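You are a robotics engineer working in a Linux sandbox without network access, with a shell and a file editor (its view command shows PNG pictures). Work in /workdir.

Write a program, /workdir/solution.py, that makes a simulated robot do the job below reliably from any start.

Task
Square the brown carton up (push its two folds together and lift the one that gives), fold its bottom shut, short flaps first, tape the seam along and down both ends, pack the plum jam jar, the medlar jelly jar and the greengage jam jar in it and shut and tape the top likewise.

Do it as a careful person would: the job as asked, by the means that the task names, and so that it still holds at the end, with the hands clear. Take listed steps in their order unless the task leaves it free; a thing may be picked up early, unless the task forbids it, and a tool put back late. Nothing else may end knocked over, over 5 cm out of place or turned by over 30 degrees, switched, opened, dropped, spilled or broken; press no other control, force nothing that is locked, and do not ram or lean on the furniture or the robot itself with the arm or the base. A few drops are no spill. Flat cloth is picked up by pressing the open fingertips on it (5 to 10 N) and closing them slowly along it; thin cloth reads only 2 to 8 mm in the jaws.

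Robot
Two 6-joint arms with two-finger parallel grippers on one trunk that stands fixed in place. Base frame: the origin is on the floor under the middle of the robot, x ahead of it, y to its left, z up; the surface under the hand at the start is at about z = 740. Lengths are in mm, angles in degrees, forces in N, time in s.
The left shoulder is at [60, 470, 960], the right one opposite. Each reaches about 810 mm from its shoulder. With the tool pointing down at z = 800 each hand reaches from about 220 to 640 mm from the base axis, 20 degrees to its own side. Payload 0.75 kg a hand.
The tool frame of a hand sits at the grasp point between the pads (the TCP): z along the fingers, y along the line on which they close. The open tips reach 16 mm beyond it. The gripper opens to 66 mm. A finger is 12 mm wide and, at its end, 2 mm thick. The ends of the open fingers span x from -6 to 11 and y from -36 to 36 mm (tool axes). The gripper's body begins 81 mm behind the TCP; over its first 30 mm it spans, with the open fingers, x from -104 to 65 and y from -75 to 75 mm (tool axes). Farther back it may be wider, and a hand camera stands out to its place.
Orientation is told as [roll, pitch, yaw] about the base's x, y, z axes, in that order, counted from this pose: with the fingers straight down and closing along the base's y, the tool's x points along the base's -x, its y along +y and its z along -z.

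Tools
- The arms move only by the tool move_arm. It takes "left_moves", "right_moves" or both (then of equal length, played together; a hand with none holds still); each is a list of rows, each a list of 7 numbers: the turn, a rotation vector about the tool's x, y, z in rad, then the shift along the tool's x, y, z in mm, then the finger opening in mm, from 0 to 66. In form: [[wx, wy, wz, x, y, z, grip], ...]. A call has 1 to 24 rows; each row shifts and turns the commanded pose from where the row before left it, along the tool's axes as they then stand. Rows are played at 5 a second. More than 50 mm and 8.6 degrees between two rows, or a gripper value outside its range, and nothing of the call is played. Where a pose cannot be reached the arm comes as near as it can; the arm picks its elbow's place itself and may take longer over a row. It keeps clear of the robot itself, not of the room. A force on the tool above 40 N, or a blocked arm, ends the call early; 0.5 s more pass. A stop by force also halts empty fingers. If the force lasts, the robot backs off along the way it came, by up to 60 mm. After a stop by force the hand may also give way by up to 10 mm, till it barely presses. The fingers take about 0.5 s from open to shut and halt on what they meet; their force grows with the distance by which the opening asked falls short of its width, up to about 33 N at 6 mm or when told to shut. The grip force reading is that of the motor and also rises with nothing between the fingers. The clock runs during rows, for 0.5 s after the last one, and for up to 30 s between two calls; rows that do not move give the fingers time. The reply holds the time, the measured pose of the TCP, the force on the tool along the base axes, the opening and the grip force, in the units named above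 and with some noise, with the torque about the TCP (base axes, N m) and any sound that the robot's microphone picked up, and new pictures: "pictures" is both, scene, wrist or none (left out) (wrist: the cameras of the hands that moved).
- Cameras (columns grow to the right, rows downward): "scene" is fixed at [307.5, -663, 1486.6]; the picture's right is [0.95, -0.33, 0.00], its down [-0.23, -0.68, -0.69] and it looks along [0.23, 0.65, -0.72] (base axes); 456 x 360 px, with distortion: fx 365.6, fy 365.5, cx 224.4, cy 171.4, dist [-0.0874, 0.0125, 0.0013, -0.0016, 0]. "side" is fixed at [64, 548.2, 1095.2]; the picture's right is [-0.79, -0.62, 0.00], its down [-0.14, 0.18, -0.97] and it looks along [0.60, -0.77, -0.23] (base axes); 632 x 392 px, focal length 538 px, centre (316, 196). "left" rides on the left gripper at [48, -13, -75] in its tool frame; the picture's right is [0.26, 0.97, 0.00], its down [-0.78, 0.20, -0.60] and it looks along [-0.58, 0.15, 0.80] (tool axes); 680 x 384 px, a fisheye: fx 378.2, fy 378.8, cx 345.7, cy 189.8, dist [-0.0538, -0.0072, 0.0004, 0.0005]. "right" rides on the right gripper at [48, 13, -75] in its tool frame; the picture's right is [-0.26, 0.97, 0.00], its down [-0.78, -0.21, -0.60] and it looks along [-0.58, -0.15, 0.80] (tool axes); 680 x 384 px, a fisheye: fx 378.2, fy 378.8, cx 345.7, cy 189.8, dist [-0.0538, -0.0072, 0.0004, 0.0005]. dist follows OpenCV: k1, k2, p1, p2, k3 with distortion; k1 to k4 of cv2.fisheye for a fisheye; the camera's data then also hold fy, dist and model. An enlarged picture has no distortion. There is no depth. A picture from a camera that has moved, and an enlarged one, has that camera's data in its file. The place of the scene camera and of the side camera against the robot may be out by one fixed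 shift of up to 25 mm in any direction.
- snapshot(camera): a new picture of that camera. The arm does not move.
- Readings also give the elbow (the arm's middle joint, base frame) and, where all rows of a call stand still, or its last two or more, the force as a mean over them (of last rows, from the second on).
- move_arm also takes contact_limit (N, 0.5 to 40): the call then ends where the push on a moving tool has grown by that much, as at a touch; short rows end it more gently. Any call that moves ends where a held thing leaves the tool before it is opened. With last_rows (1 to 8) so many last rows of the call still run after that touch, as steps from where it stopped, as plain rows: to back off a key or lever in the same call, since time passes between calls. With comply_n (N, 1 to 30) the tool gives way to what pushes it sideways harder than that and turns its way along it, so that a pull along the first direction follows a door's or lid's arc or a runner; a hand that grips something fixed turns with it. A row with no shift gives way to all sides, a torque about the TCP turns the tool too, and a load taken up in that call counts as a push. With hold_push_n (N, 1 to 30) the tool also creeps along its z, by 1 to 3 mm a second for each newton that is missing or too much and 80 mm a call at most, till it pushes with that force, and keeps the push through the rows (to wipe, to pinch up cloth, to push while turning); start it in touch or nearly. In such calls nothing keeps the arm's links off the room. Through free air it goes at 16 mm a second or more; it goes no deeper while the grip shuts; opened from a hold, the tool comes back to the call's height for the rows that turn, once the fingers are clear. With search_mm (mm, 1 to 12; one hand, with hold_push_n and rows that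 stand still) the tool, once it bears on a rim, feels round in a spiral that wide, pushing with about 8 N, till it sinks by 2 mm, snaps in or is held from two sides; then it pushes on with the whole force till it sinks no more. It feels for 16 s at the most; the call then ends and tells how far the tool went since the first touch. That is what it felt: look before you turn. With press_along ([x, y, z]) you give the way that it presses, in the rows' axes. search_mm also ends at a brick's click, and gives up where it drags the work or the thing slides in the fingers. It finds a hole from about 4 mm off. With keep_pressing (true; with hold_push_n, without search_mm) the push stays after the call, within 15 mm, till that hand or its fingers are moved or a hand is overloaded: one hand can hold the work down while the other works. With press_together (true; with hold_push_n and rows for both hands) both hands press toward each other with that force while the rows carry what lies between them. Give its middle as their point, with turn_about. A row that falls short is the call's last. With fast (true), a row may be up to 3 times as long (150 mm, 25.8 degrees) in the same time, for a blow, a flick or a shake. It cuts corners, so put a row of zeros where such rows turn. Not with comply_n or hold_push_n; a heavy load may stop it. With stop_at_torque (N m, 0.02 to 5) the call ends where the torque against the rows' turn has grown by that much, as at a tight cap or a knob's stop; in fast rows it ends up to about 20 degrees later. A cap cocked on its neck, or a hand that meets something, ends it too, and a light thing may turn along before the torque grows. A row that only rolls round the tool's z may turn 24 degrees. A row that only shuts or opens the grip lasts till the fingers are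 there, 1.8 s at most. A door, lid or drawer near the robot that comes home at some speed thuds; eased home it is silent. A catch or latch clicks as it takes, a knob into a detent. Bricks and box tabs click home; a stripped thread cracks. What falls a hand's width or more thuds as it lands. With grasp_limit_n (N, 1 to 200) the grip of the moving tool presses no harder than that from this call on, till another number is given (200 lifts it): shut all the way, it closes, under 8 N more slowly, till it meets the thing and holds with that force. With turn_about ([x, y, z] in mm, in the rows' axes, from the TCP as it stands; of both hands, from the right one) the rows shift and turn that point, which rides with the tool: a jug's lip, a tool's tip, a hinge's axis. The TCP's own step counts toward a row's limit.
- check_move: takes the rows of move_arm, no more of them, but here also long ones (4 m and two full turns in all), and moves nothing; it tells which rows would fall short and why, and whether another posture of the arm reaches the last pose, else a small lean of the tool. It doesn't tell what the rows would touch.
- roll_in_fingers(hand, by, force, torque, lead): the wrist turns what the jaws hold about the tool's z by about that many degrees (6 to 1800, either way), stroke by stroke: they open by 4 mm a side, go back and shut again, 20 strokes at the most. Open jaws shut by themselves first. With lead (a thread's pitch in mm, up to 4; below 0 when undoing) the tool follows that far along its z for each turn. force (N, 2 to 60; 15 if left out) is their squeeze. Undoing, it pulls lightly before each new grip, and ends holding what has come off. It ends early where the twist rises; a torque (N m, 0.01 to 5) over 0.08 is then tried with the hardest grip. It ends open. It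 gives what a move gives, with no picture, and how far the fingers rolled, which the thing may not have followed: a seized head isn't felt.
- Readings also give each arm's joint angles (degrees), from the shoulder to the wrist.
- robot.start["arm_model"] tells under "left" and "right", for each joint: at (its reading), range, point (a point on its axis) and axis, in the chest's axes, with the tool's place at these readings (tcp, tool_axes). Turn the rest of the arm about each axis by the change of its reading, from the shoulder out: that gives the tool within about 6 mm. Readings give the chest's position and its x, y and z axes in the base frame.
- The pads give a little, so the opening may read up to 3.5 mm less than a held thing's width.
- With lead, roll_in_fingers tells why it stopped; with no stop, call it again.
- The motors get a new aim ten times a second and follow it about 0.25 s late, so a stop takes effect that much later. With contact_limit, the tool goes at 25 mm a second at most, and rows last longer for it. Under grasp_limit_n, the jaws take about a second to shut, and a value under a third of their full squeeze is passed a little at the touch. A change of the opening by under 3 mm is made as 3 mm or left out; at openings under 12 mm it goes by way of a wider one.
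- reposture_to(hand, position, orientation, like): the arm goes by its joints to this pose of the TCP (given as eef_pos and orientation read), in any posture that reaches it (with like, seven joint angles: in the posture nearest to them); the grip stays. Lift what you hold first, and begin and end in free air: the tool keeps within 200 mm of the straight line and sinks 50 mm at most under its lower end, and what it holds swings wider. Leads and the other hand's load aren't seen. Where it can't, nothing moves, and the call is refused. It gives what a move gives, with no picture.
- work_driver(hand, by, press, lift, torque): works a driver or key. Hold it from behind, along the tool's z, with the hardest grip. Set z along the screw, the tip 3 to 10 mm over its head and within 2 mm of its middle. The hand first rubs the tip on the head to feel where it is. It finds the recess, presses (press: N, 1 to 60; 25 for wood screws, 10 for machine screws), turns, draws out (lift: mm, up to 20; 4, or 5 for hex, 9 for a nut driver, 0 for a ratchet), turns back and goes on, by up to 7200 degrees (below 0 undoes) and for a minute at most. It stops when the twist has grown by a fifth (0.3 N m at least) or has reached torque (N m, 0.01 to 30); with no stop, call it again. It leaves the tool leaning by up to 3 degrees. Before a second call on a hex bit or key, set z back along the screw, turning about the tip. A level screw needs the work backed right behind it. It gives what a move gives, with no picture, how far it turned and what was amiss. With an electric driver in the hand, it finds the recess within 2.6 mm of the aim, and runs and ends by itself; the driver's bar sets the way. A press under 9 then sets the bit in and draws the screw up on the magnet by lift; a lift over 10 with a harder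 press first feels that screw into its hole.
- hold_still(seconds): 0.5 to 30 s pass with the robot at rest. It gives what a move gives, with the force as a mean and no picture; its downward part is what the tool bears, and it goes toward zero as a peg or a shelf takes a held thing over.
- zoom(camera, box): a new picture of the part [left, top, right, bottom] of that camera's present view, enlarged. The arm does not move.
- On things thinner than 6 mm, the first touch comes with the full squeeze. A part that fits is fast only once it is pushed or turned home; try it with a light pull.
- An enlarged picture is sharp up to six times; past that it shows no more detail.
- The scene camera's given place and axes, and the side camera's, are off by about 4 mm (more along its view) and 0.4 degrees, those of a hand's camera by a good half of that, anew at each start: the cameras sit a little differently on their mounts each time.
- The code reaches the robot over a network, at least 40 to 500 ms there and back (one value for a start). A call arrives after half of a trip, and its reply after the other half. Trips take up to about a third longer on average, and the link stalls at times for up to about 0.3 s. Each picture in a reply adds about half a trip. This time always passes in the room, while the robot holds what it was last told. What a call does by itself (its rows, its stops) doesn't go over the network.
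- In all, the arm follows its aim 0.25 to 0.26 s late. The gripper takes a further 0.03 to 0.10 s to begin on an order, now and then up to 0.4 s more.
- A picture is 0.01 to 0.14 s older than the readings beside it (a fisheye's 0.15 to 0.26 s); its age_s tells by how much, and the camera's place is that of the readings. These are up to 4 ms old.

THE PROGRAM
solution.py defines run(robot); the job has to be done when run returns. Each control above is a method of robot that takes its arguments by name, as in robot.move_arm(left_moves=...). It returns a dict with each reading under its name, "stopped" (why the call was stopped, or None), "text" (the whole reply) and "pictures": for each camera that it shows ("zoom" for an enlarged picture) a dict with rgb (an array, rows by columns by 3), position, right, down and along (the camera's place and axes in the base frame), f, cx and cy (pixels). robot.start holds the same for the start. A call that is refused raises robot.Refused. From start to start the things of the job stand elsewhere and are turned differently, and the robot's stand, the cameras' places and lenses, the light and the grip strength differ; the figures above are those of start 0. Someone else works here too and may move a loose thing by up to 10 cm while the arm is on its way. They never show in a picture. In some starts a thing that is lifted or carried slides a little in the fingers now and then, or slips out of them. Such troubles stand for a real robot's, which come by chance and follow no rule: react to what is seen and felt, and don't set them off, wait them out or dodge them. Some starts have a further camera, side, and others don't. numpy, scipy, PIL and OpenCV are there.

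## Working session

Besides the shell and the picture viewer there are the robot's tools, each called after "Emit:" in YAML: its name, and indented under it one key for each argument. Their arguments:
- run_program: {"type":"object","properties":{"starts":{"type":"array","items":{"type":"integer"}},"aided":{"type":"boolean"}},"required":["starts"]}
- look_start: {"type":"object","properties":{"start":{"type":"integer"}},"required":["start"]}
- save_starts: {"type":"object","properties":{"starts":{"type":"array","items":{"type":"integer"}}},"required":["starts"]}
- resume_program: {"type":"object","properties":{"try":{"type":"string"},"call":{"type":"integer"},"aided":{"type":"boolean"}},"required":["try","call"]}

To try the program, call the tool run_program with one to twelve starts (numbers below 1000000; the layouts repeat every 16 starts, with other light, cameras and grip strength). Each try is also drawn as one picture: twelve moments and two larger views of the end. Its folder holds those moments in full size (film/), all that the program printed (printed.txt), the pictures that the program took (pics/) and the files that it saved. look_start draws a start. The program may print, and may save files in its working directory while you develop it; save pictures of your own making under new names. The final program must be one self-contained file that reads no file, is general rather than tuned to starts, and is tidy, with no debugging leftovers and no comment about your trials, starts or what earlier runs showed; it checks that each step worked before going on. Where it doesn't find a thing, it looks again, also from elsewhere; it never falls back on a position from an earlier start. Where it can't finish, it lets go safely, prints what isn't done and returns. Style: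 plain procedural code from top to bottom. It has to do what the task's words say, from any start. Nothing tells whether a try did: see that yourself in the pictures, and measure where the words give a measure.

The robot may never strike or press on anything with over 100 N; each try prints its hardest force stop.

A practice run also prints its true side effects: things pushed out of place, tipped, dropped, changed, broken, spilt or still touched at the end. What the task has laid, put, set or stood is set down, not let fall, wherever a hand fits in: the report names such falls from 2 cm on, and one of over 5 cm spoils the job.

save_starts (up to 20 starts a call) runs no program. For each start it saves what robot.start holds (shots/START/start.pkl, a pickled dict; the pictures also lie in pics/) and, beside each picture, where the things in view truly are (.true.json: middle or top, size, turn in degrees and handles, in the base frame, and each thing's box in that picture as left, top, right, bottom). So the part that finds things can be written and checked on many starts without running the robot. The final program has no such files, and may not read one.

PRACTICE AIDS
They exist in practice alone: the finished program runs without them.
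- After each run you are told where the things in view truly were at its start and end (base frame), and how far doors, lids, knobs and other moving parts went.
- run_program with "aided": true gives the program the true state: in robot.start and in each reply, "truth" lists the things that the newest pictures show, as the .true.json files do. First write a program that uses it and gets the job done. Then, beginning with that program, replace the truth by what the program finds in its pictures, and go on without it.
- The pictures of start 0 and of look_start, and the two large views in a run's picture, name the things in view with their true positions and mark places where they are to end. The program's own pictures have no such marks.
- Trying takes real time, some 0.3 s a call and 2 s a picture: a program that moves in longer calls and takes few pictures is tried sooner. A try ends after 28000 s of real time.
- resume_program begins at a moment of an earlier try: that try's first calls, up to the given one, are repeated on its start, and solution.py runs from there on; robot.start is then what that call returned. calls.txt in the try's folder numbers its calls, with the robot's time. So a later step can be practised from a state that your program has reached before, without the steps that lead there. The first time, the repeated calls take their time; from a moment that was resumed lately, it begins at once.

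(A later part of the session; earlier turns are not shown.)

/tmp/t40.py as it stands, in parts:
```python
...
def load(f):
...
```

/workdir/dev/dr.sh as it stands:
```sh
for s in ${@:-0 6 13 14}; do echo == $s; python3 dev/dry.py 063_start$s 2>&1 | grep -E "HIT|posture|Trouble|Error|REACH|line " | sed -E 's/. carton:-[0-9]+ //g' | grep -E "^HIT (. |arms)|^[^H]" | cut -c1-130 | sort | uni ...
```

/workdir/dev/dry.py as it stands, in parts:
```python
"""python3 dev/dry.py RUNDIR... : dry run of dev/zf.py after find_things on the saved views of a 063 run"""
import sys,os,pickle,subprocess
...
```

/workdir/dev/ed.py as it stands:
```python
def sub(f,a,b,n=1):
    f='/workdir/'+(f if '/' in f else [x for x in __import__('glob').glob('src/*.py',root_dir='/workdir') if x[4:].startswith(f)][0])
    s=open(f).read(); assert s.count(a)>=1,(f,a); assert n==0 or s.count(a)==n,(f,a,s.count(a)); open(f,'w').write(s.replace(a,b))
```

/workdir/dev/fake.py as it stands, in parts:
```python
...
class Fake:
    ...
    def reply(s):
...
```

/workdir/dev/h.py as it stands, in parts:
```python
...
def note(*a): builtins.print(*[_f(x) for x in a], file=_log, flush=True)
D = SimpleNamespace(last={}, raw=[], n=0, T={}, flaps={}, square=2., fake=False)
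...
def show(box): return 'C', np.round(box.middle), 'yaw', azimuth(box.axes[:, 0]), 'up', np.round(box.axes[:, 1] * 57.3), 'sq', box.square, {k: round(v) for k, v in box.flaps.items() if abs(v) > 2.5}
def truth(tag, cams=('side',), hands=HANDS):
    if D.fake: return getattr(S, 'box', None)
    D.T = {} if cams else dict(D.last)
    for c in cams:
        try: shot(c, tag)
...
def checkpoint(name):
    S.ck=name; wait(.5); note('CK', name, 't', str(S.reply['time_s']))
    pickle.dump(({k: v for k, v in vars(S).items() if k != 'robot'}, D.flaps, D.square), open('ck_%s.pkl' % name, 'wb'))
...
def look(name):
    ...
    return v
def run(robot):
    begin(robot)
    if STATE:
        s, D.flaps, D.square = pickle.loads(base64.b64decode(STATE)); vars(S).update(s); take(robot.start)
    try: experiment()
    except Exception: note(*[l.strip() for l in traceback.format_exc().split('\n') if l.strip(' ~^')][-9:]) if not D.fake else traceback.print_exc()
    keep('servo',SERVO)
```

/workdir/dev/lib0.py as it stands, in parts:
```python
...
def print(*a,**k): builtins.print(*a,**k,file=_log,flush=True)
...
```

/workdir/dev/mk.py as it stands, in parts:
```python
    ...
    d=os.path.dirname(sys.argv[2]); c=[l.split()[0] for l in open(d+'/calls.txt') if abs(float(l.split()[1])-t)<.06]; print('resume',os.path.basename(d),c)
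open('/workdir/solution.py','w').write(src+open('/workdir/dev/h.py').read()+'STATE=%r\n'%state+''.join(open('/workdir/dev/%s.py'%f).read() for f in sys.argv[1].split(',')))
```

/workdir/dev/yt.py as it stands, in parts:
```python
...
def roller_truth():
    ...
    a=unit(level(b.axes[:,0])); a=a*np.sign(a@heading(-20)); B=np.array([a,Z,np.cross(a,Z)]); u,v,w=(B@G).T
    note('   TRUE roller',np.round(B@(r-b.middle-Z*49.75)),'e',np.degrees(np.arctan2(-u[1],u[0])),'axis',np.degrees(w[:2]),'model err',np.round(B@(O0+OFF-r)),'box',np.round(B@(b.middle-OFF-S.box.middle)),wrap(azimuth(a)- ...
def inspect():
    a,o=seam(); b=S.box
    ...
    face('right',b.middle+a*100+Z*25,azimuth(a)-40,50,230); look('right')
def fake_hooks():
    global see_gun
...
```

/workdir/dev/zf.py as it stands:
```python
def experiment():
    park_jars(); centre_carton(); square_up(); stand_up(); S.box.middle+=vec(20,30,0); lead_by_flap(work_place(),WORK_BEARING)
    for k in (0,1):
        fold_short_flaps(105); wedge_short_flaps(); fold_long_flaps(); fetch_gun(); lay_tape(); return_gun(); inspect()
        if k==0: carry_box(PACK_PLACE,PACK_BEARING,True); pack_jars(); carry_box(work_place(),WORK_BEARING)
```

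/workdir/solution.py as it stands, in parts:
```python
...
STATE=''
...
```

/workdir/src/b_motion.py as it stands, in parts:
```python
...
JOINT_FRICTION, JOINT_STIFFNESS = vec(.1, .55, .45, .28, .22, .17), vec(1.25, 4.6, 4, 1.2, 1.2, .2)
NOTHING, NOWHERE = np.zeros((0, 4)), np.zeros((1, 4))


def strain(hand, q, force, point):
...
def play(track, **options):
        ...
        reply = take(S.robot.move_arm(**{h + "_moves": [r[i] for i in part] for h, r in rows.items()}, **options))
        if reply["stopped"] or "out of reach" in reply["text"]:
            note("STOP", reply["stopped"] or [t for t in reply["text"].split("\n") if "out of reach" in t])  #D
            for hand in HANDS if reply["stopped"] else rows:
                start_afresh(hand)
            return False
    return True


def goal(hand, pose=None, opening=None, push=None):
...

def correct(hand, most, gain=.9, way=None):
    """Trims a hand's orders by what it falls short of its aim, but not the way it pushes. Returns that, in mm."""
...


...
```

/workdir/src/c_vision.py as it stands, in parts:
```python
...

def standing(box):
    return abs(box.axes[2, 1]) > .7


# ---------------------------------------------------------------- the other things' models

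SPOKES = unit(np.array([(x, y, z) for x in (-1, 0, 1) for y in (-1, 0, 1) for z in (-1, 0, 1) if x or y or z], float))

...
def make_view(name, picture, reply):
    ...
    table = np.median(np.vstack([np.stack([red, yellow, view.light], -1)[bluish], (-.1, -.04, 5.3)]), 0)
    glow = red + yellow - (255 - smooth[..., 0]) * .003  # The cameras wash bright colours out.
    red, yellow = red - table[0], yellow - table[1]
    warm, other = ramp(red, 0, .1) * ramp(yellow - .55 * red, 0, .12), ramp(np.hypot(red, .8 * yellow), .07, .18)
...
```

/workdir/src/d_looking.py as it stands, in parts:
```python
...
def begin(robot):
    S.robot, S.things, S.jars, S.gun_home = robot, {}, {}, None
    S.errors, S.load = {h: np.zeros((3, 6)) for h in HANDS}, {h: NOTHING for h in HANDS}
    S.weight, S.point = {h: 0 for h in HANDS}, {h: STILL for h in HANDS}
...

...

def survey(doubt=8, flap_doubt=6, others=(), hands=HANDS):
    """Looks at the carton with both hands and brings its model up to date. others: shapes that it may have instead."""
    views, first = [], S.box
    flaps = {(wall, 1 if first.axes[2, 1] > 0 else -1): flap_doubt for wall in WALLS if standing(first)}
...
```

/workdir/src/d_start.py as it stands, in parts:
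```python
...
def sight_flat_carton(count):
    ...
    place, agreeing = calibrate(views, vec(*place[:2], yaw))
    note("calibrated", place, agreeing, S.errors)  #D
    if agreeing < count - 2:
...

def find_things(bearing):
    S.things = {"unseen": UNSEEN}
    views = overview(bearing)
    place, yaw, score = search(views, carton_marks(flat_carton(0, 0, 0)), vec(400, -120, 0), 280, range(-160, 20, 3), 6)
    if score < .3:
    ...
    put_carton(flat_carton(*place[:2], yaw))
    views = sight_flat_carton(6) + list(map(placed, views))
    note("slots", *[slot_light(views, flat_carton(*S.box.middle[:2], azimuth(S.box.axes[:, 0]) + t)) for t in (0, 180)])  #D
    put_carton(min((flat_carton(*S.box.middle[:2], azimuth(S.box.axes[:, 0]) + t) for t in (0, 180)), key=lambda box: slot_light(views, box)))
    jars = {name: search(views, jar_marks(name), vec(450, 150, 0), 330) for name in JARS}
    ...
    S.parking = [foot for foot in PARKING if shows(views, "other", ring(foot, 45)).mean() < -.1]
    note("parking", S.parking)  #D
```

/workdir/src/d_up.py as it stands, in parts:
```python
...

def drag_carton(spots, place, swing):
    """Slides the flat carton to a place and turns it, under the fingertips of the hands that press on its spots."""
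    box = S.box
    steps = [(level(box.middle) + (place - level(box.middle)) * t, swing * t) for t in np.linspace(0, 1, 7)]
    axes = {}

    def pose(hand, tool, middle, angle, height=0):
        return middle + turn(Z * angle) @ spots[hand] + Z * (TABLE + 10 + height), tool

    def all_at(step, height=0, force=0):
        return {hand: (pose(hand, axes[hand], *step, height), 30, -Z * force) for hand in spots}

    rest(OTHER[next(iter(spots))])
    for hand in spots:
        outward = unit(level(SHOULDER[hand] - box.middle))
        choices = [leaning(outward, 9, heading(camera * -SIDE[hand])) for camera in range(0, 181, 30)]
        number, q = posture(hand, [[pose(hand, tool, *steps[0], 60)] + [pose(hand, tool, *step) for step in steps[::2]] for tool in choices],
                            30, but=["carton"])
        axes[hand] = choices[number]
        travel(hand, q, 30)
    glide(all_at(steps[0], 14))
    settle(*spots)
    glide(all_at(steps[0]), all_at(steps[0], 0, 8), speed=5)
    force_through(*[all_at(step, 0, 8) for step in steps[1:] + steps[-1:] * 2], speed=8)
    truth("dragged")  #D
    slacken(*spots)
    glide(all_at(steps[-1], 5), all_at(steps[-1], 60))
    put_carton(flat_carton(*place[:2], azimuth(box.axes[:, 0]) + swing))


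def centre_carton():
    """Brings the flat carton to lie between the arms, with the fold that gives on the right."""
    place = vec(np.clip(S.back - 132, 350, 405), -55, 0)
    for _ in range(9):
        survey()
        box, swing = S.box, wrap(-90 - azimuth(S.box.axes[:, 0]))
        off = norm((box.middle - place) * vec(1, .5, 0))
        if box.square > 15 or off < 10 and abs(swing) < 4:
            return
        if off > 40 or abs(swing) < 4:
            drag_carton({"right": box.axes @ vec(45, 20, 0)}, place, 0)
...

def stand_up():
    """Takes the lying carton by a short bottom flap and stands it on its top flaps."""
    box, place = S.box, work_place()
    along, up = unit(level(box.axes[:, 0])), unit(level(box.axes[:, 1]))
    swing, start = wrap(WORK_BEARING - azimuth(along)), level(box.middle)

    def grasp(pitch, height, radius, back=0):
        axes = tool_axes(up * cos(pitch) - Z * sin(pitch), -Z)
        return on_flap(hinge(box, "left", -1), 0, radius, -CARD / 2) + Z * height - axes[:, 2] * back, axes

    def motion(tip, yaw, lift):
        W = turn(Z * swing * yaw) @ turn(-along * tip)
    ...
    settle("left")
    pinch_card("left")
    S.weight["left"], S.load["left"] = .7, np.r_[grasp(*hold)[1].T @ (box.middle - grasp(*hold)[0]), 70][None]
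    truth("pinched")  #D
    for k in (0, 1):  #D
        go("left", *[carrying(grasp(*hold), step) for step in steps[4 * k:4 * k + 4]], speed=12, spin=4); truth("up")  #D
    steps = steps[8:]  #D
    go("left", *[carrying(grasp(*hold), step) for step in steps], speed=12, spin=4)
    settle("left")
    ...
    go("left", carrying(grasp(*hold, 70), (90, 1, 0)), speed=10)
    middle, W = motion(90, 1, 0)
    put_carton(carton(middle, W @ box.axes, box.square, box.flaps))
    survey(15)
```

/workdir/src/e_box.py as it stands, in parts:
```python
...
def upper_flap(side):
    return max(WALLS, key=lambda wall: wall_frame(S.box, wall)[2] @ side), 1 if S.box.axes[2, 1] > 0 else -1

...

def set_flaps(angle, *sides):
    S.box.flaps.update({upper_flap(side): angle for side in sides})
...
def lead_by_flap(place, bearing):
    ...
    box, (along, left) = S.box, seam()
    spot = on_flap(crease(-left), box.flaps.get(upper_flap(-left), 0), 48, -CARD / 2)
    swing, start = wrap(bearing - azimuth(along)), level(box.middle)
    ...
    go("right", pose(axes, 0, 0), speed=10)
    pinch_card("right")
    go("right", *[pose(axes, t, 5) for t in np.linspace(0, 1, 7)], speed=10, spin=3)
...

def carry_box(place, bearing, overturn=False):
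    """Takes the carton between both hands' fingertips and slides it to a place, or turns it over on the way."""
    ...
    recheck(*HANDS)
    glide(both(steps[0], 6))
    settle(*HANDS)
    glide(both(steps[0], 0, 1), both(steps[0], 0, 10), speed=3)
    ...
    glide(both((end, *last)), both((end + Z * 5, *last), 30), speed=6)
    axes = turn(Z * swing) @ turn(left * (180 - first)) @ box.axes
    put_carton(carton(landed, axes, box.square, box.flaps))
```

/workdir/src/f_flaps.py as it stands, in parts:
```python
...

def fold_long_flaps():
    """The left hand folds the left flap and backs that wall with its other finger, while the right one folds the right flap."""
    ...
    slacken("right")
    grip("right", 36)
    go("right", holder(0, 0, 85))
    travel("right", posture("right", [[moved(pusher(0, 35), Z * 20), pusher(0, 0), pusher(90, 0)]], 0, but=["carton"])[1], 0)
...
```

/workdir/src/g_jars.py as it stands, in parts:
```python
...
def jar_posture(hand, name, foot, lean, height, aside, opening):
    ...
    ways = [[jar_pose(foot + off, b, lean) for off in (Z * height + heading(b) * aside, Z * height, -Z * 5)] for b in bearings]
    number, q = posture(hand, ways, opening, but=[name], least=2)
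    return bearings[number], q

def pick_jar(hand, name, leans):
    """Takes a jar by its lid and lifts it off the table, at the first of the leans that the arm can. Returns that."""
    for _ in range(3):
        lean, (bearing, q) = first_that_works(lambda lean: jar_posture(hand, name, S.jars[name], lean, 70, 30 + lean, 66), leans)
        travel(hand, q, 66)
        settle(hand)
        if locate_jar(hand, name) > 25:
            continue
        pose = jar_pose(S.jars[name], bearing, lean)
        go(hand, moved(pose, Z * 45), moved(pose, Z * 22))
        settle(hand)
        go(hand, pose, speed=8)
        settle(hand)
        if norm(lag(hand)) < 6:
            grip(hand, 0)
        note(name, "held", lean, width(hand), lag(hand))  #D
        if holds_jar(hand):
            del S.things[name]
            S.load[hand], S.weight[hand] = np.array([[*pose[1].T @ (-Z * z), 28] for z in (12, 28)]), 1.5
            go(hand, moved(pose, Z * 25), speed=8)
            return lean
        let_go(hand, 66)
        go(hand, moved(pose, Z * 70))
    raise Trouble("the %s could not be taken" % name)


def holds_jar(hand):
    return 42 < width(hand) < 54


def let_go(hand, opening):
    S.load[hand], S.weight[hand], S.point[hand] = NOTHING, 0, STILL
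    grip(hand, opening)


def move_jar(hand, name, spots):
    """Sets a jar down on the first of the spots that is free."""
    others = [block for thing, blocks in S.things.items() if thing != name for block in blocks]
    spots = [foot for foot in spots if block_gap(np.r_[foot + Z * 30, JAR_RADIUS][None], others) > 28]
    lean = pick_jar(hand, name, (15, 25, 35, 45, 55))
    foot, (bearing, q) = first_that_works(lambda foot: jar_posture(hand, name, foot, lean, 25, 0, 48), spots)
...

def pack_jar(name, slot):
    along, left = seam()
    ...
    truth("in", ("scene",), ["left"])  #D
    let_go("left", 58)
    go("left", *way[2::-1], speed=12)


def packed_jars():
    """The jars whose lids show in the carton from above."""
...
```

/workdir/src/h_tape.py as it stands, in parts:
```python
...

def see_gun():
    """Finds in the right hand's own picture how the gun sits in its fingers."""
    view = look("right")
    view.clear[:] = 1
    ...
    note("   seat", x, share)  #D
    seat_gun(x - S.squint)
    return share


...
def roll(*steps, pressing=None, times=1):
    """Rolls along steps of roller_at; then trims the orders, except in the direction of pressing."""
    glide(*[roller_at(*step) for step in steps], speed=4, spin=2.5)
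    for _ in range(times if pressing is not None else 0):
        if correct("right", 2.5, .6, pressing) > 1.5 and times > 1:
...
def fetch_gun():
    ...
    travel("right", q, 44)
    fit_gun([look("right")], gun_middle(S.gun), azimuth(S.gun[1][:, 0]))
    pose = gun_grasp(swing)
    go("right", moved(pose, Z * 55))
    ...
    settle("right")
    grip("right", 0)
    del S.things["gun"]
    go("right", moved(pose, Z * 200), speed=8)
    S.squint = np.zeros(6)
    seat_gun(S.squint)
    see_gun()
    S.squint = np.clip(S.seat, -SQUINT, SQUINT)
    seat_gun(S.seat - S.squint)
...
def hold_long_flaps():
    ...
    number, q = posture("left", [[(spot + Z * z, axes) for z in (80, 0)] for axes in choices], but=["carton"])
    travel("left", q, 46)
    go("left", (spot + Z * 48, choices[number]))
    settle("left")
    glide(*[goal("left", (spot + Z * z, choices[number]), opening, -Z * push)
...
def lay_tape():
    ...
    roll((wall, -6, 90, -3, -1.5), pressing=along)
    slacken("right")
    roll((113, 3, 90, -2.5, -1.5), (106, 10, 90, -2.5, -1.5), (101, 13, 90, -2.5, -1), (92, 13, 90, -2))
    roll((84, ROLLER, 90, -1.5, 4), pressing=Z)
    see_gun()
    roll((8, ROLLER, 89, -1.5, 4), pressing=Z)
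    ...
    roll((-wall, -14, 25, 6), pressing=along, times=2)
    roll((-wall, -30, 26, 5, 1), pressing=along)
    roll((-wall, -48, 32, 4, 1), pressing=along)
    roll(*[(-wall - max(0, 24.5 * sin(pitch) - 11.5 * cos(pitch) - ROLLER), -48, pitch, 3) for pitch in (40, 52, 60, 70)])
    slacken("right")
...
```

```bash
cd /workdir && cp -r src /tmp/src_065 && python3 - <<'EOF'
exec(open('/workdir/dev/ed.py').read())
# ---- motion: holding, slips, touch down
sub('b_','''        if reply["stopped"] or "out of reach" in reply["text"]:
            note("STOP", reply["stopped"] or [t for t in reply["text"].split("\\n") if "out of reach" in t])  #D
            for hand in HANDS if reply["stopped"] else rows:
                start_afresh(hand)
            return False
    return True
''','''        stopped = reply["stopped"] or "out of reach" in reply["text"]
        if stopped:
            note("STOP", reply["stopped"] or [t for t in reply["text"].split("\\n") if "out of reach" in t])  #D
            for hand in HANDS if reply["stopped"] else rows:
                start_afresh(hand)
        for hand in rows:
            if S.weight[hand] and (width(hand) < HELD_WIDTHS[S.held[hand]][0] / 2 or "left the tool" in str(stopped)):
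                S.weight[hand] = 0
                raise Trouble("the %s has slipped out of the fingers" % S.held[hand])
        if stopped:
            return False
    return True
''')
sub('b_','''def correct(hand, most''','''def take_hold(hand, thing):
    grip(hand, 0)
    note("hold", thing, width(hand), lag(hand))  #D
    if not HELD_WIDTHS[thing][0] < width(hand) < HELD_WIDTHS[thing][1]:
        raise Trouble("the fingers have missed the %s" % thing)
    S.held[hand] = thing


def let_go(hand, opening):
    S.held[hand], S.load[hand], S.weight[hand], S.point[hand] = None, NOTHING, 0, STILL
    grip(hand, opening)


def touch_down(*hands):
    """Lowers the fingertips till they bear on something. Returns the heights at which they do."""
    for _ in range(9):
        sinking = [h for h in hands if lag(h)[2] < 7 and S.reply[h + "_ft_force"][2] < 11]
        if sinking:
            glide({h: (moved(aimed(h), -Z * 2.5), None, None) for h in sinking})
    note("touch", *[(where(h)[0][2], lag(h)[2], S.reply[h + "_ft_force"][2]) for h in hands])  #D
    return {h: where(h)[0][2] for h in hands}


def correct(hand, most''')
sub('b_','''NOTHING, NOWHERE = np.zeros((0, 4)), np.zeros((1, 4))
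''','''NOTHING, NOWHERE = np.zeros((0, 4)), np.zeros((1, 4))
HELD_WIDTHS = {"carton": (1.4, 5), "tape gun": (17, 28), "jar": (42, 54)}
''')
# ---- vision
sub('c_','''    glow = red + yellow - (255 - smooth[..., 0]) * .003  # The cameras wash bright colours out.
''','''    view.warmth = red + yellow
    glow = view.warmth - (255 - smooth[..., 0]) * .003  # The cameras wash bright colours out.
''')
# ---- looking
sub('d_looking','''    S.robot, S.things, S.jars, S.gun_home = robot, {}, {}, None
''','''    S.robot, S.things, S.jars, S.packed, S.maybe = robot, {}, {}, [], []
    S.box, S.doubted, S.gun_home, S.held = None, STILL, None, {h: None for h in HANDS}
''')
s=open('src/d_looking.py').read(); s=s[:s.index('\n\ndef survey')]+'''
def survey(doubt=8, flap_doubt=6):
    """Looks at the carton with both hands and brings its model up to date. S.maybe lists shapes that it may have instead."""
    views, first = [], S.box

    def fit(shape, doubt):
        return fit_carton(views, shape, doubt, {(wall, upper_end(shape)): flap_doubt for wall in WALLS if standing(shape)})

    def sought(shape):
        yaw = azimuth(shape.axes[:, 0])
        place, found, _ = search(views, carton_marks(shape), shape.middle, 160, yaw + np.arange(-40, 41, 4), 5)
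        return carton(place + Z * shape.middle[2], turn(Z * (found - yaw)) @ shape.axes, shape.square, shape.flaps)

    for bearing, elevation, distance, enough in ((100, 55, 330, .8), (140, 62, 430, .78), (120, 72, 470, .7))[not standing(first):]:
        for hand in HANDS:
            face(hand, first.middle + Z * 40 * standing(first), SIDE[hand] * bearing, elevation, distance)
        views += [look(hand) for hand in HANDS]
        box, share = fit(first, doubt)
        for shape in (first, *S.maybe):
            if share < .9:
                box, share = max((box, share), fit(sought(shape), 14), key=lambda found: found[1])
        note("survey", share, *show(box))  #D
        if share > enough:
            S.maybe = []
            put_carton(box)
            truth("  is", (), ())  #D
            return
    raise Trouble("the carton does not look as it should")


def recheck(*hands):
    """A last look before the hands touch the carton. A doubt that a survey has since cleared is not raised again."""
    box, share = fit_carton([look(hand) for hand in hands], S.box, 6)
    off = norm(box.middle - S.box.middle) + 1.5 * norm(turn_of(box.axes @ S.box.axes.T))
    note("recheck", sys._getframe(1).f_code.co_name, share, off)  #D
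    if (share < .6 or off > 11) and norm(S.box.middle - S.doubted) > 5:
        S.doubted = S.box.middle
        raise Trouble("the carton is not where it was")
'''
open('src/d_looking.py','w').write(s)
sub('c_','''def standing(box):
    return abs(box.axes[2, 1]) > .7
''','''def standing(box):
    return abs(box.axes[2, 1]) > .7


def upper_end(box):
    return 1 if box.axes[2, 1] > 0 else -1
''')
sub('d_start','''def find_things(bearing):
    S.things = {"unseen": UNSEEN}
    views = overview(bearing)
''','''def find_things():
    S.things = {"unseen": UNSEEN}
    views = overview((0, 30, -25)[S.tries % 3])
''')
sub('d_start',"""    views = sight_flat_carton(6) + list(map(placed, views))
    note("slots", *[slot_light(views, flat_carton(*S.box.middle[:2], azimuth(S.box.axes[:, 0]) + t)) for t in (0, 180)])  #D
""","""    views = sight_flat_carton(6 + S.tries) + list(map(placed, views))
""")
sub('d_start','''    note("parking", S.parking)  #D
''','')
sub('d_start','''    note("calibrated", place, agreeing, S.errors)  #D''','''    note("calibrated", place, agreeing, *[S.errors[h][0] for h in HANDS])  #D''')
# ---- drag / open / stand up
s=open('src/d_up.py').read()
s=s[:s.index('def drag_carton')]+'''def drag_carton(spots, place, swing):
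    """Slides the lying carton to a place and turns it, under the fingertips of the hands that press on its spots."""
    box = S.box
    steps = [(level(box.middle) + (place - level(box.middle)) * t, swing * t) for t in np.linspace(0, 1, 7)]
    axes, surface, top = {}, {hand: TABLE + 12 for hand in spots}, WIDTH * sin(box.square)

    def pose(hand, tool, middle, angle, height=0):
        return middle + turn(Z * angle) @ spots[hand] + Z * (surface[hand] + height), tool

    def all_at(step, height=0, force=0):
        return {hand: (pose(hand, axes[hand], *step, height), 30, -Z * force) for hand in spots}

    rest(OTHER[next(iter(spots))])
    for hand in spots:
        outward = unit(level(SHOULDER[hand] - box.middle))
        choices = [leaning(outward, 9, heading(camera * -SIDE[hand])) for camera in range(0, 181, 30)]
        ways = [[pose(hand, tool, *steps[0], top + 55)] + [pose(hand, tool, *step) for step in steps[::2]] for tool in choices]
        number, q = posture(hand, ways, 30, but=["carton"], spare=4)
        axes[hand] = choices[number]
        travel(hand, q, 30)
    glide(all_at(steps[0], top + 8))
    settle(*spots)
    glide(all_at(steps[0], 5), speed=5)
    surface.update(touch_down(*spots))
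    force_through(*[all_at(step, 0, 8) for step in steps + steps[-1:] * 2], speed=8)
    truth("dragged")  #D
    slacken(*spots)
    glide(all_at(steps[-1], 5), all_at(steps[-1], top + 55))
    put_carton(flat_carton(*place[:2], azimuth(box.axes[:, 0]) + swing))
    S.maybe = lying_shapes()
    survey()


def lying_shapes():
    return [flat_carton(*S.box.middle[:2], azimuth(S.box.axes[:, 0]), square) for square in (90, 70, 45, 20, 2)]


def centre_carton():
    """Brings the lying carton between the arms, with the fold that gives on the right."""
    place = vec(np.clip(S.back - 132, 350, 405), -55, 0)
    for _ in range(9):
        box, swing = S.box, wrap(-90 - azimuth(S.box.axes[:, 0]))
        off = norm((box.middle - place) * vec(1, .5, 0))
        if off < 10 and abs(swing) < 4 or box.square > 15 and off < 55 and abs(swing) < 15:
            return
        if off > 40 or abs(swing) < 4:
            drag_carton({"right": box.axes @ vec(45, 20, 0)}, place, 0)
        else:
            swing = np.clip(swing, -45, 45)
            spot = heading(90 - swing / 2)
            spot = spot * min(125, 1 / np.abs(spot @ box.axes / vec(150, 98, 1)).max())
            drag_carton({"left": spot, "right": -spot}, place, swing)
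    raise Trouble("the flat carton does not slide")


def place_flat_carton():
    survey()
    centre_carton()
    sight_flat_carton(8 + S.tries)


def open_carton(tilt, force):
    """The left fingertips back one fold, while the right ones push the other and lift it till the walls have gone past square."""
    box = S.box
    along, up = unit(level(box.axes[:, 0])), unit(level(box.axes[:, 1]))
    pivot = level(wall_frame(box, "front")[0]) + along * LENGTH / 2 + Z * (TABLE + CARD)
    lifting, first = leaning(along, tilt, along), box.square if box.square > 8 else 2
    raised = {"left": 0, "right": 0}

    def backer(gap, height=0, push=STILL):
        return goal("left", (pivot - along * (LENGTH + 1 + gap) + Z * (raised["left"] + height - 2), backing), 0, push)

    def lifter(angle, gap=0, height=0, push=STILL):
        """At first the tips' upper corners bear on the fold; later their ends lie on the wall's outer edge."""
        edge = CARD * (angle > 90 - tilt)
        spot = pivot + (along * cos(angle) + Z * sin(angle)) * WIDTH + (along * sin(angle) - Z * cos(angle)) * edge
        return goal("right", (spot + lifting[:, 0] * (6 - edge) + along * gap + Z * (raised["right"] + height), lifting), 50, push)

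    def squeeze(angle, share=1.0, down=0):
        push = -(along * cos(angle / 2.4) + Z * sin(angle / 2.4)) * np.interp(angle, (20, 60), (force, 7)) * share
        return lifter(angle, 0, 0, push - Z * down) | backer(0, 0, -level(push) - Z * 5)

    def span():
        return norm(where("right")[0] - where("left")[0])

    def diagonal(angle):
        return norm(X * LENGTH + heading(angle) * WIDTH)

    def withdraw():
        slacken(*HANDS)
        glide({hand: (moved(aimed(hand), Z * 3 - along * SIDE[hand] * 20), None, STILL) for hand in HANDS}, speed=6)
        glide({hand: (moved(aimed(hand), Z * 70), None, None) for hand in HANDS})

    ways = []
    for camera in (up, -up):
        backing = leaning(-along, 49, camera)
        ways.append([backer(30, 70)["left"][0], backer(0)["left"][0]])
    number, q = posture("left", ways, 0, but=["carton"])
    backing = ways[number][0][1]
    travel("left", q, 0)
    way = [step["right"][0] for step in (lifter(first, 25, 60), lifter(first), lifter(70), lifter(138))]
    travel("right", posture("right", [way], 50, but=["carton"], other=NOWHERE)[1], 50)
    recheck(*HANDS)
    glide(backer(8, 14) | lifter(first, 8, 14), speed=10)
    settle(*HANDS)
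    glide(backer(7, 2) | lifter(first, 7, 2 * (first == 2)), speed=4)
    for hand, height in touch_down(*HANDS[:1 + (first == 2)]).items():
        raised[hand] = height - (backer(0) | lifter(first))[hand][0][0][2]
    if max(map(abs, raised.values())) > 7:
        return withdraw()
    down = 4 * (first == 2)
    glide(squeeze(first, .2, down), squeeze(first, 1, down), squeeze(first), speed=3)
    truth("squeezed")  #D
    slack = span() - diagonal(first)
    for angle in [angle for angle in (6, 10, 15, 22, 30, 40, 52, 65, 80, 92, 102, 110) if angle > first]:
        glide(squeeze(angle), speed=5)
        correct("right", vec(7, 3, 3, 4, 6, 4), .7, along * cos(angle) + Z * sin(angle))
        behind = span() - slack - diagonal(angle)
        note(angle, "behind", behind)  #D
        angle in (15, 80, 110) and truth("opening")  #D
        if behind < -20:
            return withdraw()
        if angle == 30 and behind > 6.5:
            slacken("right")
            glide(squeeze(15), squeeze(first), squeeze(first, 0), speed=6)
            return withdraw()
    slacken("right")
    press = -Z * 9 - along * 3
    glide(lifter(114, 0, 0, press), speed=4)
    glide(lifter(122, 0, 0, press) | backer(45, 4), speed=6)
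    glide(backer(170, 130))
    truth("left out")  #D
    glide(lifter(130, 0, 0, press), lifter(139, 0, 0, press * 1.2), lifter(139), speed=4)
    truth("overbent")  #D
    glide(lifter(120), lifter(105), lifter(92, 10, 5), lifter(88, 30, 5), speed=8)
    shift("right", Z * 70 + along * 20)
    put_carton(flat_carton(*(pivot - along * (LENGTH / 2 + 20))[:2], azimuth(along), 90))


def square_up():
    for tilt, force in ((39, 21), (43, 23), (36, 25), (41, 28), (45, 26)):
        if S.box.square > 84:
            return
        centre_carton()
        open_carton(tilt, force)
        S.maybe = lying_shapes()
        survey(20)
    if S.box.square < 84:
        raise Trouble("the carton does not square up")


'''+s[s.index('def stand_up'):]
open('src/d_up.py','w').write(s)
sub('d_up','def stand_up():','def upend():')
sub('d_up','''    pinch_card("left")
''','''    take_hold("left", "carton")
    middle, W = motion(90, 1, 0)
    stood = carton(middle, W @ box.axes, box.square, box.flaps)
    S.maybe = [stood]
''')
sub('d_up','''    truth("pinched")  #D
    for k in (0, 1):  #D
        go("left", *[carrying(grasp(*hold), step) for step in steps[4 * k:4 * k + 4]], speed=12, spin=4); truth("up")  #D
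    steps = steps[8:]  #D
''','')
sub('d_up','''    middle, W = motion(90, 1, 0)
    put_carton(carton(middle, W @ box.axes, box.square, box.flaps))
    survey(15)''','''    put_carton(stood)
    S.maybe = [box]
    survey(15)''')
sub('d_up','''for step in steps]
                                  for hold''','''for step in steps]
                                 for hold''')
# ---- box
sub('e_','1 if S.box.axes[2, 1] > 0 else -1','upper_end(S.box)')
sub('e_','''def set_flaps(''','''def flap_angle(side):
    return S.box.flaps.get(upper_flap(side), 0)


def set_flaps(''')
sub('e_','box.flaps.get(upper_flap(-left), 0)','flap_angle(-left)')
sub('e_','pinch_card("right")','take_hold("right", "carton")')
sub('e_','''    grip("right", 36)
    go("right", pose(axes, 1, 60))''','''    let_go("right", 36)
    go("right", pose(axes, 1, 60))''')
sub('e_','''def carry_box(''','''def stand_up():
    if not standing(S.box):
        upend()
    for _ in range(3):
        if standing(S.box) and out_of_place(work_place(), WORK_BEARING):
            lead_by_flap(work_place(), WORK_BEARING)
    if S.box.axes[2, 1] > -.9 or out_of_place(work_place(), WORK_BEARING):
        raise Trouble("the carton does not stand bottom up in its place")


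def carry_box(''')
sub('e_','''    axes = turn(Z * swing) @ turn(left * (180 - first)) @ box.axes
    put_carton(carton(landed, axes, box.square, box.flaps))
''','''    put_carton(carried_box)
    S.maybe = [box]
    survey()


def bring_upright(place, bearing):
    for _ in range(3):
        if upper_end(S.box) < 0 or out_of_place(place, bearing):
            carry_box(place, bearing, upper_end(S.box) < 0)
    if upper_end(S.box) < 0 or out_of_place(place, bearing):
        raise Trouble("the carton does not stand upright in its place")
''')
sub('e_','''    glide(both(steps[0], 6))
''','''    carried_box = carton(landed, turn(Z * swing) @ turn(left * (180 - first)) @ box.axes, box.square, box.flaps)
    S.maybe = [carried_box]
    glide(both(steps[0], 6))
''')
# ---- flaps
sub('f_','''    slacken("right")
    grip("right", 36)
    go("right", holder(0, 0, 85))
''','''    if wedged:
        slacken("right")
        grip("right", 36)
        go("right", holder(0, 0, 85))
''')
sub('f_','def fold_long_flaps():','def fold_long_flaps(wedged):')
s=open('src/f_flaps.py').read()+'''

def flap_shapes():
    """The carton as it may be after folding some of its upper flaps."""
    along, left = seam()
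    keys = [upper_flap(side) for side in (along, -along, left, -left)]
    return [carton(S.box.middle, S.box.axes, S.box.square, {**S.box.flaps, **dict(zip(keys, angles))})
            for angles in ((88, 88, 50, 50), (88, 88, 50, 0), (88, 88, 0, 50), (62, 62, 0, 0), (0, 0, 0, 0))]


def shut_flaps():
    along, left = seam()
    S.maybe, wedged = flap_shapes(), max(flap_angle(left), flap_angle(-left)) < 30
    if wedged:
        fold_short_flaps(105)
        wedge_short_flaps()
    fold_long_flaps(wedged)
    survey(8, 12)
    if min(flap_angle(left), flap_angle(-left)) < 35 or min(flap_angle(along), flap_angle(-along)) < 70:
        raise Trouble("the flaps are not folded")
'''
open('src/f_flaps.py','w').write(s)
# ---- jars
s=open('src/g_jars.py').read()
s=s[:s.index('def pick_jar')]+'''def pick_jar(hand, name, leans):
    """Takes a jar by its lid and lifts it off the table, at the first of the leans that the arm can. Returns that."""
    for _ in range(3):
        lean, (bearing, q) = first_that_works(lambda lean: jar_posture(hand, name, S.jars[name], lean, 70, 30 + lean, 66), leans)
        travel(hand, q, 66)
        settle(hand)
        off = locate_jar(hand, name)
        pose = jar_pose(S.jars[name], bearing, lean)
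        if off < 25 and min(joints_for(hand, moved(pose, Z * z), flip_of(q))[1] for z in (0, 45)) > 3:
            break
    else:
        raise Trouble("the %s does not stay in reach" % name)
    go(hand, moved(pose, Z * 45), moved(pose, Z * 22))
    settle(hand)
    go(hand, pose, speed=8)
    settle(hand)
    if norm(lag(hand)) > 7:
        raise Trouble("the fingers do not go down round the %s" % name)
    take_hold(hand, "jar")
    del S.things[name]
    S.taken, S.load[hand], S.weight[hand] = (name, bearing, lean), np.array([[*pose[1].T @ (-Z * z), 28] for z in (12, 28)]), 1.5
    go(hand, moved(pose, Z * 25), speed=8)
    return lean


def set_jar_down(hand, foot, bearing):
    name, _, lean = S.taken
    pose = jar_pose(foot, bearing, lean)
    travel(hand, posture(hand, [[moved(pose, Z * 25), pose]], 48)[1])
    settle(hand)
    go(hand, moved(pose, -Z * 3), speed=4)
    let_go(hand, 66)
    put_jar(name, foot)
    go(hand, moved(pose, Z * 50))


def move_jar(hand, name, spots):
    """Takes a jar to the first of the spots that is free."""
    lean = pick_jar(hand, name, (15, 25, 35, 45, 55))
    others = [block for blocks in S.things.values() for block in blocks]
    spots = [foot for foot in spots if block_gap(np.r_[foot + Z * 30, JAR_RADIUS][None], others) > 28]
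    foot, (bearing, _) = first_that_works(lambda foot: jar_posture(hand, name, foot, lean, 25, 0, 48), spots)
    set_jar_down(hand, foot, bearing)


def park_jars():
    """Clears the middle of the table."""
    for name in sorted(JARS, key=lambda name: norm(S.jars[name] - SHOULDER["left"])):
        if norm(level(S.jars[name] - SHOULDER["left"])) > 720:
            rest("left")
            move_jar("right", name, HANDOVER)
            rest("right")
        if not (480 < S.jars[name][0] < 640 and S.jars[name][1] > 295):
            move_jar("left", name, S.parking)
    rest("left")


'''+s[s.index('def pack_jar('):]
open('src/g_jars.py','w').write(s)
sub('g_','but=[name], least=2)','but=[name], least=2, spare=6)')
sub('g_','''    let_go("left", 58)
''','''    let_go("left", 58)
    S.packed.append(name)
''')
s=open('src/g_jars.py').read()
s=s[:s.index('def packed_jars')]+'''def look_for_packed_jars():
    """Lists the jars whose lids show in the carton from above."""
    views = []
    for bearing in (60, 150):
        face("left", S.box.middle, bearing, 85, 330)
        views.append(look("left"))
        found = {name: search(views, jar_marks(name, 2 * CARD)[:3], S.box.middle, 110, step=3) for name in JARS}
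        note("inside", found)  #D
        seen = [name for name, (place, _, score) in found.items()
                if score > .3 and (np.abs((place - level(S.box.middle)) @ S.box.axes) < vec(LENGTH / 2, 50, WIDTH / 2)).all()]
        if set(seen) >= set(S.packed):
            break
    S.packed = seen
    for name in seen:
        S.things.pop(name, None)


def pack_jars():
    bring_upright(PACK_PLACE, PACK_BEARING)
    if S.tries:
        look_for_packed_jars()
    face("right", S.box.middle, -100, 45, 470)
    for name, slot in zip(JARS, SLOTS):
        if name not in S.packed:
            pack_jar(name, slot)
    look_for_packed_jars()
    if len(S.packed) < len(JARS):
        raise Trouble("not all jars are in the carton")
    survey(8, 10)
'''
open('src/g_jars.py','w').write(s)
# ---- tape
sub('h_','''    fit_gun([look("right")], gun_middle(S.gun), azimuth(S.gun[1][:, 0]))
    pose''','''    seen, share = fit_gun([look("right")], gun_middle(S.gun), azimuth(S.gun[1][:, 0]))
    if (share < .6 or norm(gun_middle(seen) - gun_middle(S.gun)) > 12) and S.tries < 2:
        raise Trouble("the tape gun is not where it was")
    pose''')
sub('h_','''    grip("right", 0)
    del S.things["gun"]
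    go("right", moved(pose, Z * 200), speed=8)
    S.squint = np.zeros(6)
    seat_gun(S.squint)
    see_gun()
''','''    take_hold("right", "tape gun")
    del S.things["gun"]
    S.weight["right"], S.load["right"] = GUN_WEIGHT / 2, NOWHERE
    go("right", moved(pose, Z * 200), speed=8)
    S.squint = np.zeros(6)
    seat_gun(S.squint)
    see_gun()
''')
sub('h_','''    seat_gun(x - S.squint)
    return share
''','''    if share < .45:
        raise Trouble("the tape gun does not sit in the fingers as it should")
    seat_gun(x - S.squint)
''')
sub('h_','''    see_gun()
    hold_long_flaps()
''','''    see_gun()
    hold_long_flaps()
''')
sub('h_','''    travel("left", q, 46)
''','''    travel("left", q, 46)
    recheck("left")
''')
sub('h_','''    roll((-wall, -30, 26, 5, 1), pressing=along)
    roll((-wall, -48, 32, 4, 1), pressing=along)
''','''    for height, pitch in ((-22, 25), (-34, 26), (-48, 29)):
        roll((-wall, height, pitch, 5.5, 1), pressing=along)
        see_gun()
''')
s=open('src/h_tape.py').read()+'''

def tape_shows(hand, points, bearings, elevation):
    """Whether the carton is warmer in colour at all the points than to both sides of them."""
    left, taped = seam()[1], np.zeros(len(points), bool)
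    for bearing in bearings:
        face(hand, points.mean(0), bearing, elevation, 250)
        view = look(hand)
        uv = project(view, points + vec(-42, -10, 10, 42)[:, None, None] * left)
        warmth, clear = sample(view.warmth, uv), sample(view.clear, uv).min(0) > .99
        contrast = warmth[1:3].min(0) - warmth[::3].max(0)
        note("tape", np.round(contrast * 100 * clear))  #D
        taped |= clear & (contrast > .12)
        if taped.all():
            return True
    return False


def is_taped():
    along, left = seam()
    top, down = S.box.middle + Z * HALF_HEIGHT, row(-Z * 10, -Z * 38, 8)
    bearing, end = azimuth(along), along * (LENGTH / 2 + CARD)
    rest("right")
    near = tape_shows("left", top - end + down, bearing + vec(150, 175), 40)
    middle = tape_shows("left", top + row(-along * 90, along * 90, 13), bearing + vec(160, 115), 75)
    rest("left")
    return near and middle and tape_shows("right", top + end - along * 0 + down, bearing + vec(-40, -15), 50)


def tape_seam():
    for _ in range(3):
        fetch_gun()
        lay_tape()
        return_gun()
        survey()
        if is_taped():
            return
    raise Trouble("the tape does not cover the seam and both ends")
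'''.replace(' - along * 0','')
open('src/h_tape.py','w').write(s)
open('src/i_job.py','w').write('''

# ---------------------------------------------------------------- the job

def raise_hand(hand):
    p, R = aimed(hand)
    for way in (Z * 60 - R[:, 2] * 30, Z * 60, -R[:, 2] * 40):
        try:
            return glide(goal(hand, push=STILL), goal(hand, (p + way, R)), speed=10)
        except Trouble:
            pass


def back_off():
    """Takes the hands off the work, puts back what they hold and brings the arms to rest."""
    slacken(*HANDS)
    glide({hand: (None, None, STILL) for hand in HANDS})
    for hand in HANDS:
        thing = S.held[hand]
        if thing == "jar" and not S.weight[hand]:
            put_jar(S.taken[0], level(where(hand)[0]) + Z * TABLE)
        if thing == "tape gun" and not S.weight[hand]:
            put_gun(S.gun)
        if thing == "carton" or not S.weight[hand]:
            let_go(hand, max(S.opening[hand], min(width(hand) + 20, 66)))
        raise_hand(hand)
    for hand in HANDS:
        if S.held[hand] == "jar":
            set_jar_down(hand, S.jars[S.taken[0]], S.taken[1])
        if S.held[hand] == "tape gun":
            rest("left")
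            return_gun()
        rest(hand)


def attempt(step):
    """Does a step. Where it goes wrong, backs off, looks at the carton anew and tries again. Tells whether it is done."""
    for S.tries in range(5):
        try:
            if S.tries:
                back_off()
            if S.tries and step is not find_things:
                survey(12, 12)
            step()
            return True
        except (Trouble, S.robot.Refused) as trouble:
            print("Trouble: %s." % trouble)
            note("TROUBLE", step.__name__, str(trouble), "t", str(S.reply["time_s"]))  #D
    return False


def shut_top():
    bring_upright(work_place(), WORK_BEARING)
    shut_flaps()


STEPS = (("find the things", find_things), ("move the jars aside", park_jars), ("lay the carton ready", place_flat_carton),
         ("square it up", square_up), ("stand it bottom up", stand_up), ("fold its bottom shut", shut_flaps),
         ("tape its bottom", tape_seam), ("pack the jars", pack_jars), ("fold its top shut", shut_top), ("tape its top", tape_seam))


def run(robot):
    begin(robot)
    done = 0
    done = resumed()  #D
    while done < len(STEPS) and attempt(STEPS[done][1]):
        done += 1
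        checkpoint(done)  #D
    print("Not done: %s." % ", ".join(words for words, _ in STEPS[done:]) if STEPS[done:] else "The carton is packed and taped.")
    try:
        back_off() if STEPS[done:] else rest(*HANDS)
    except (Trouble, robot.Refused) as trouble:
        print("The arms stay where they are: %s." % trouble)
''')
# ---- harness
sub('dev/h.py','''def run(robot):
    begin(robot)
    if STATE:
        s, D.flaps, D.square = pickle.loads(base64.b64decode(STATE)); vars(S).update(s); take(robot.start)
    try: experiment()
''','''def resumed():
    if not STATE: return 0
    s, D.flaps, D.square = pickle.loads(base64.b64decode(STATE)); vars(S).update(s); take(S.robot.start); return S.ck
_run=run
def run(robot):
    try:
        if 'experiment' in globals(): begin(robot); S.tries=0; resumed(); experiment()
        else: _run(robot)
''')
sub('dev/h.py',"    S.ck=name; wait(.5)","    S.ck=name; wait(.5); name=str(name)")
sub('dev/yt.py','''    if D.fake: return
    return
''','''    if D.fake or (aimed('right')[0]-S.box.middle)@seam()[0]>-235 or S.push['right']@seam()[0]<1: return
''')
sub('dev/yt.py',"np.round(B@(O0+OFF-r)),'box',np.round(B@(b.middle-OFF-S.box.middle))","np.round(B@(O0-S.box.middle-r+b.middle)),'box',np.round(B@(b.middle-S.box.middle))")
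s=open('dev/yt.py').read(); open('dev/yt.py','w').write(s[:s.index('def inspect')]+s[s.index('def fake_hooks'):])
open('dev/zf.py','w').write('''def experiment():
    for w,s in STEPS[1:]:
        if s is stand_up: upend(); S.box.middle+=vec(20,30,0)
        s()
''')
open('dev/dry.py','w').write('''"""python3 dev/dry.py RUNDIR : dry run of dev/zf.py after find_things on the saved views of a 063 run"""
import sys,os,pickle,subprocess
subprocess.run('python3 dev/mk.py yt,zf',shell=True,cwd='/workdir')
src=open('/workdir/dev/fake.py').read(); d=sys.argv[1]
raw=pickle.load(open('/workdir/runs/%s/raw.pkl'%d,'rb')); pickle.dump((0,raw[0][2]) and ({},raw[0][2]),open('/tmp/ck0.pkl','wb')); sys.argv[1]='/tmp/ck0.pkl'
exec(src[:src.index("run(Fake())")])
_ex=experiment
def overview(b): return [make_view(*x[:3]) for x in raw[:4]]
def calibration_views(t,c): return [make_view(*x[:3]) for x in raw[4:]]
def survey(*a,**k): pass
def locate_jar(h,n): return 0
def recheck(*h): pass
def look_for_packed_jars(): pass
def fit_gun(v,p,y): return S.gun,1
def locate_gun(): S.gun_home=S.gun_home or S.gun
def take_hold(h,t): S.held[h]=t
def width(h): return 50
def touch_down(*hs): return {h:aimed(h)[0][2]-2 for h in hs}
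def tape_shows(h,p,b,e): [face(h,p.mean(0),x,e,250) for x in b]; return True
def experiment():
    global sight_flat_carton
    find_things(); sight_flat_carton=lambda n:0; _ex()
run(Fake()); print(open('log.txt').read())
''')
EOF
bash dev/dr.sh; tail -3 /tmp/fk/log.txt
```

```text
== 0
      1 posture left 24 2 (21 44 118 -63 -74 -1.4)
      1 posture left 20 0 (46 42 63 40 48 121)
      1 posture left 20 0 (46 39 55 35 58 128)
== 6
      1 posture right 10.1 0 (25 13.9 88 40 45 -60)
      1 posture right 1.4 0 (-6.8 17 89 2.4 72 168)
      1 posture right 1.3 0 (-6.8 17 89 2.4 72 168)
      1 posture left 20 0 (50 37 72 35 44 122)
      1 posture left 20 0 (50 34 65 30 53 130)
      1 HIT r fixed:-2 glide(both((end, *last)), both((end + Z * 5, *last), 30), sp
== 13
      1 posture right 25 0 (-8.6 2.2 110 2.9 66 -170)
      1 posture left 24 2 (21 44 118 -66 -73 -3.8)
      1 posture left 20 0 (47 41 64 37 49 118)
      1 posture left 20 0 (46 39 56 33 58 125)
== 14
      1 posture left 24 2 (21 44 118 -63 -72 -0.91)
      1 posture left 20 0 (46 41 64 40 50 121)
      1 posture left 20 0 (46 38 56 35 59 128)
(-116 -48 29 5.5 1) lag (0 0 0)
(-123 -48 70 3) lag (-0 0 0)
(-150 30 60) lag (-0 0 0)
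```

```bash
cd /workdir && ls -l --time-style=full-iso runs/065_start*/film.png runs/065_start2/solution.py | cut -c30-; python3 dev/mk.py yt && python3 -m pyflakes solution.py 2>/dev/null | head
```

```text
265 1970-01-01 00:00:00.000000000 +0000 runs/065_start0/film.png
793 1970-01-01 00:00:00.000000000 +0000 runs/065_start13/film.png
890 1970-01-01 00:00:00.000000000 +0000 runs/065_start2/film.png
203 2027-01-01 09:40:53.808189504 +0000 runs/065_start2/solution.py
602 1970-01-01 00:00:00.000000000 +0000 runs/065_start6/film.png
```

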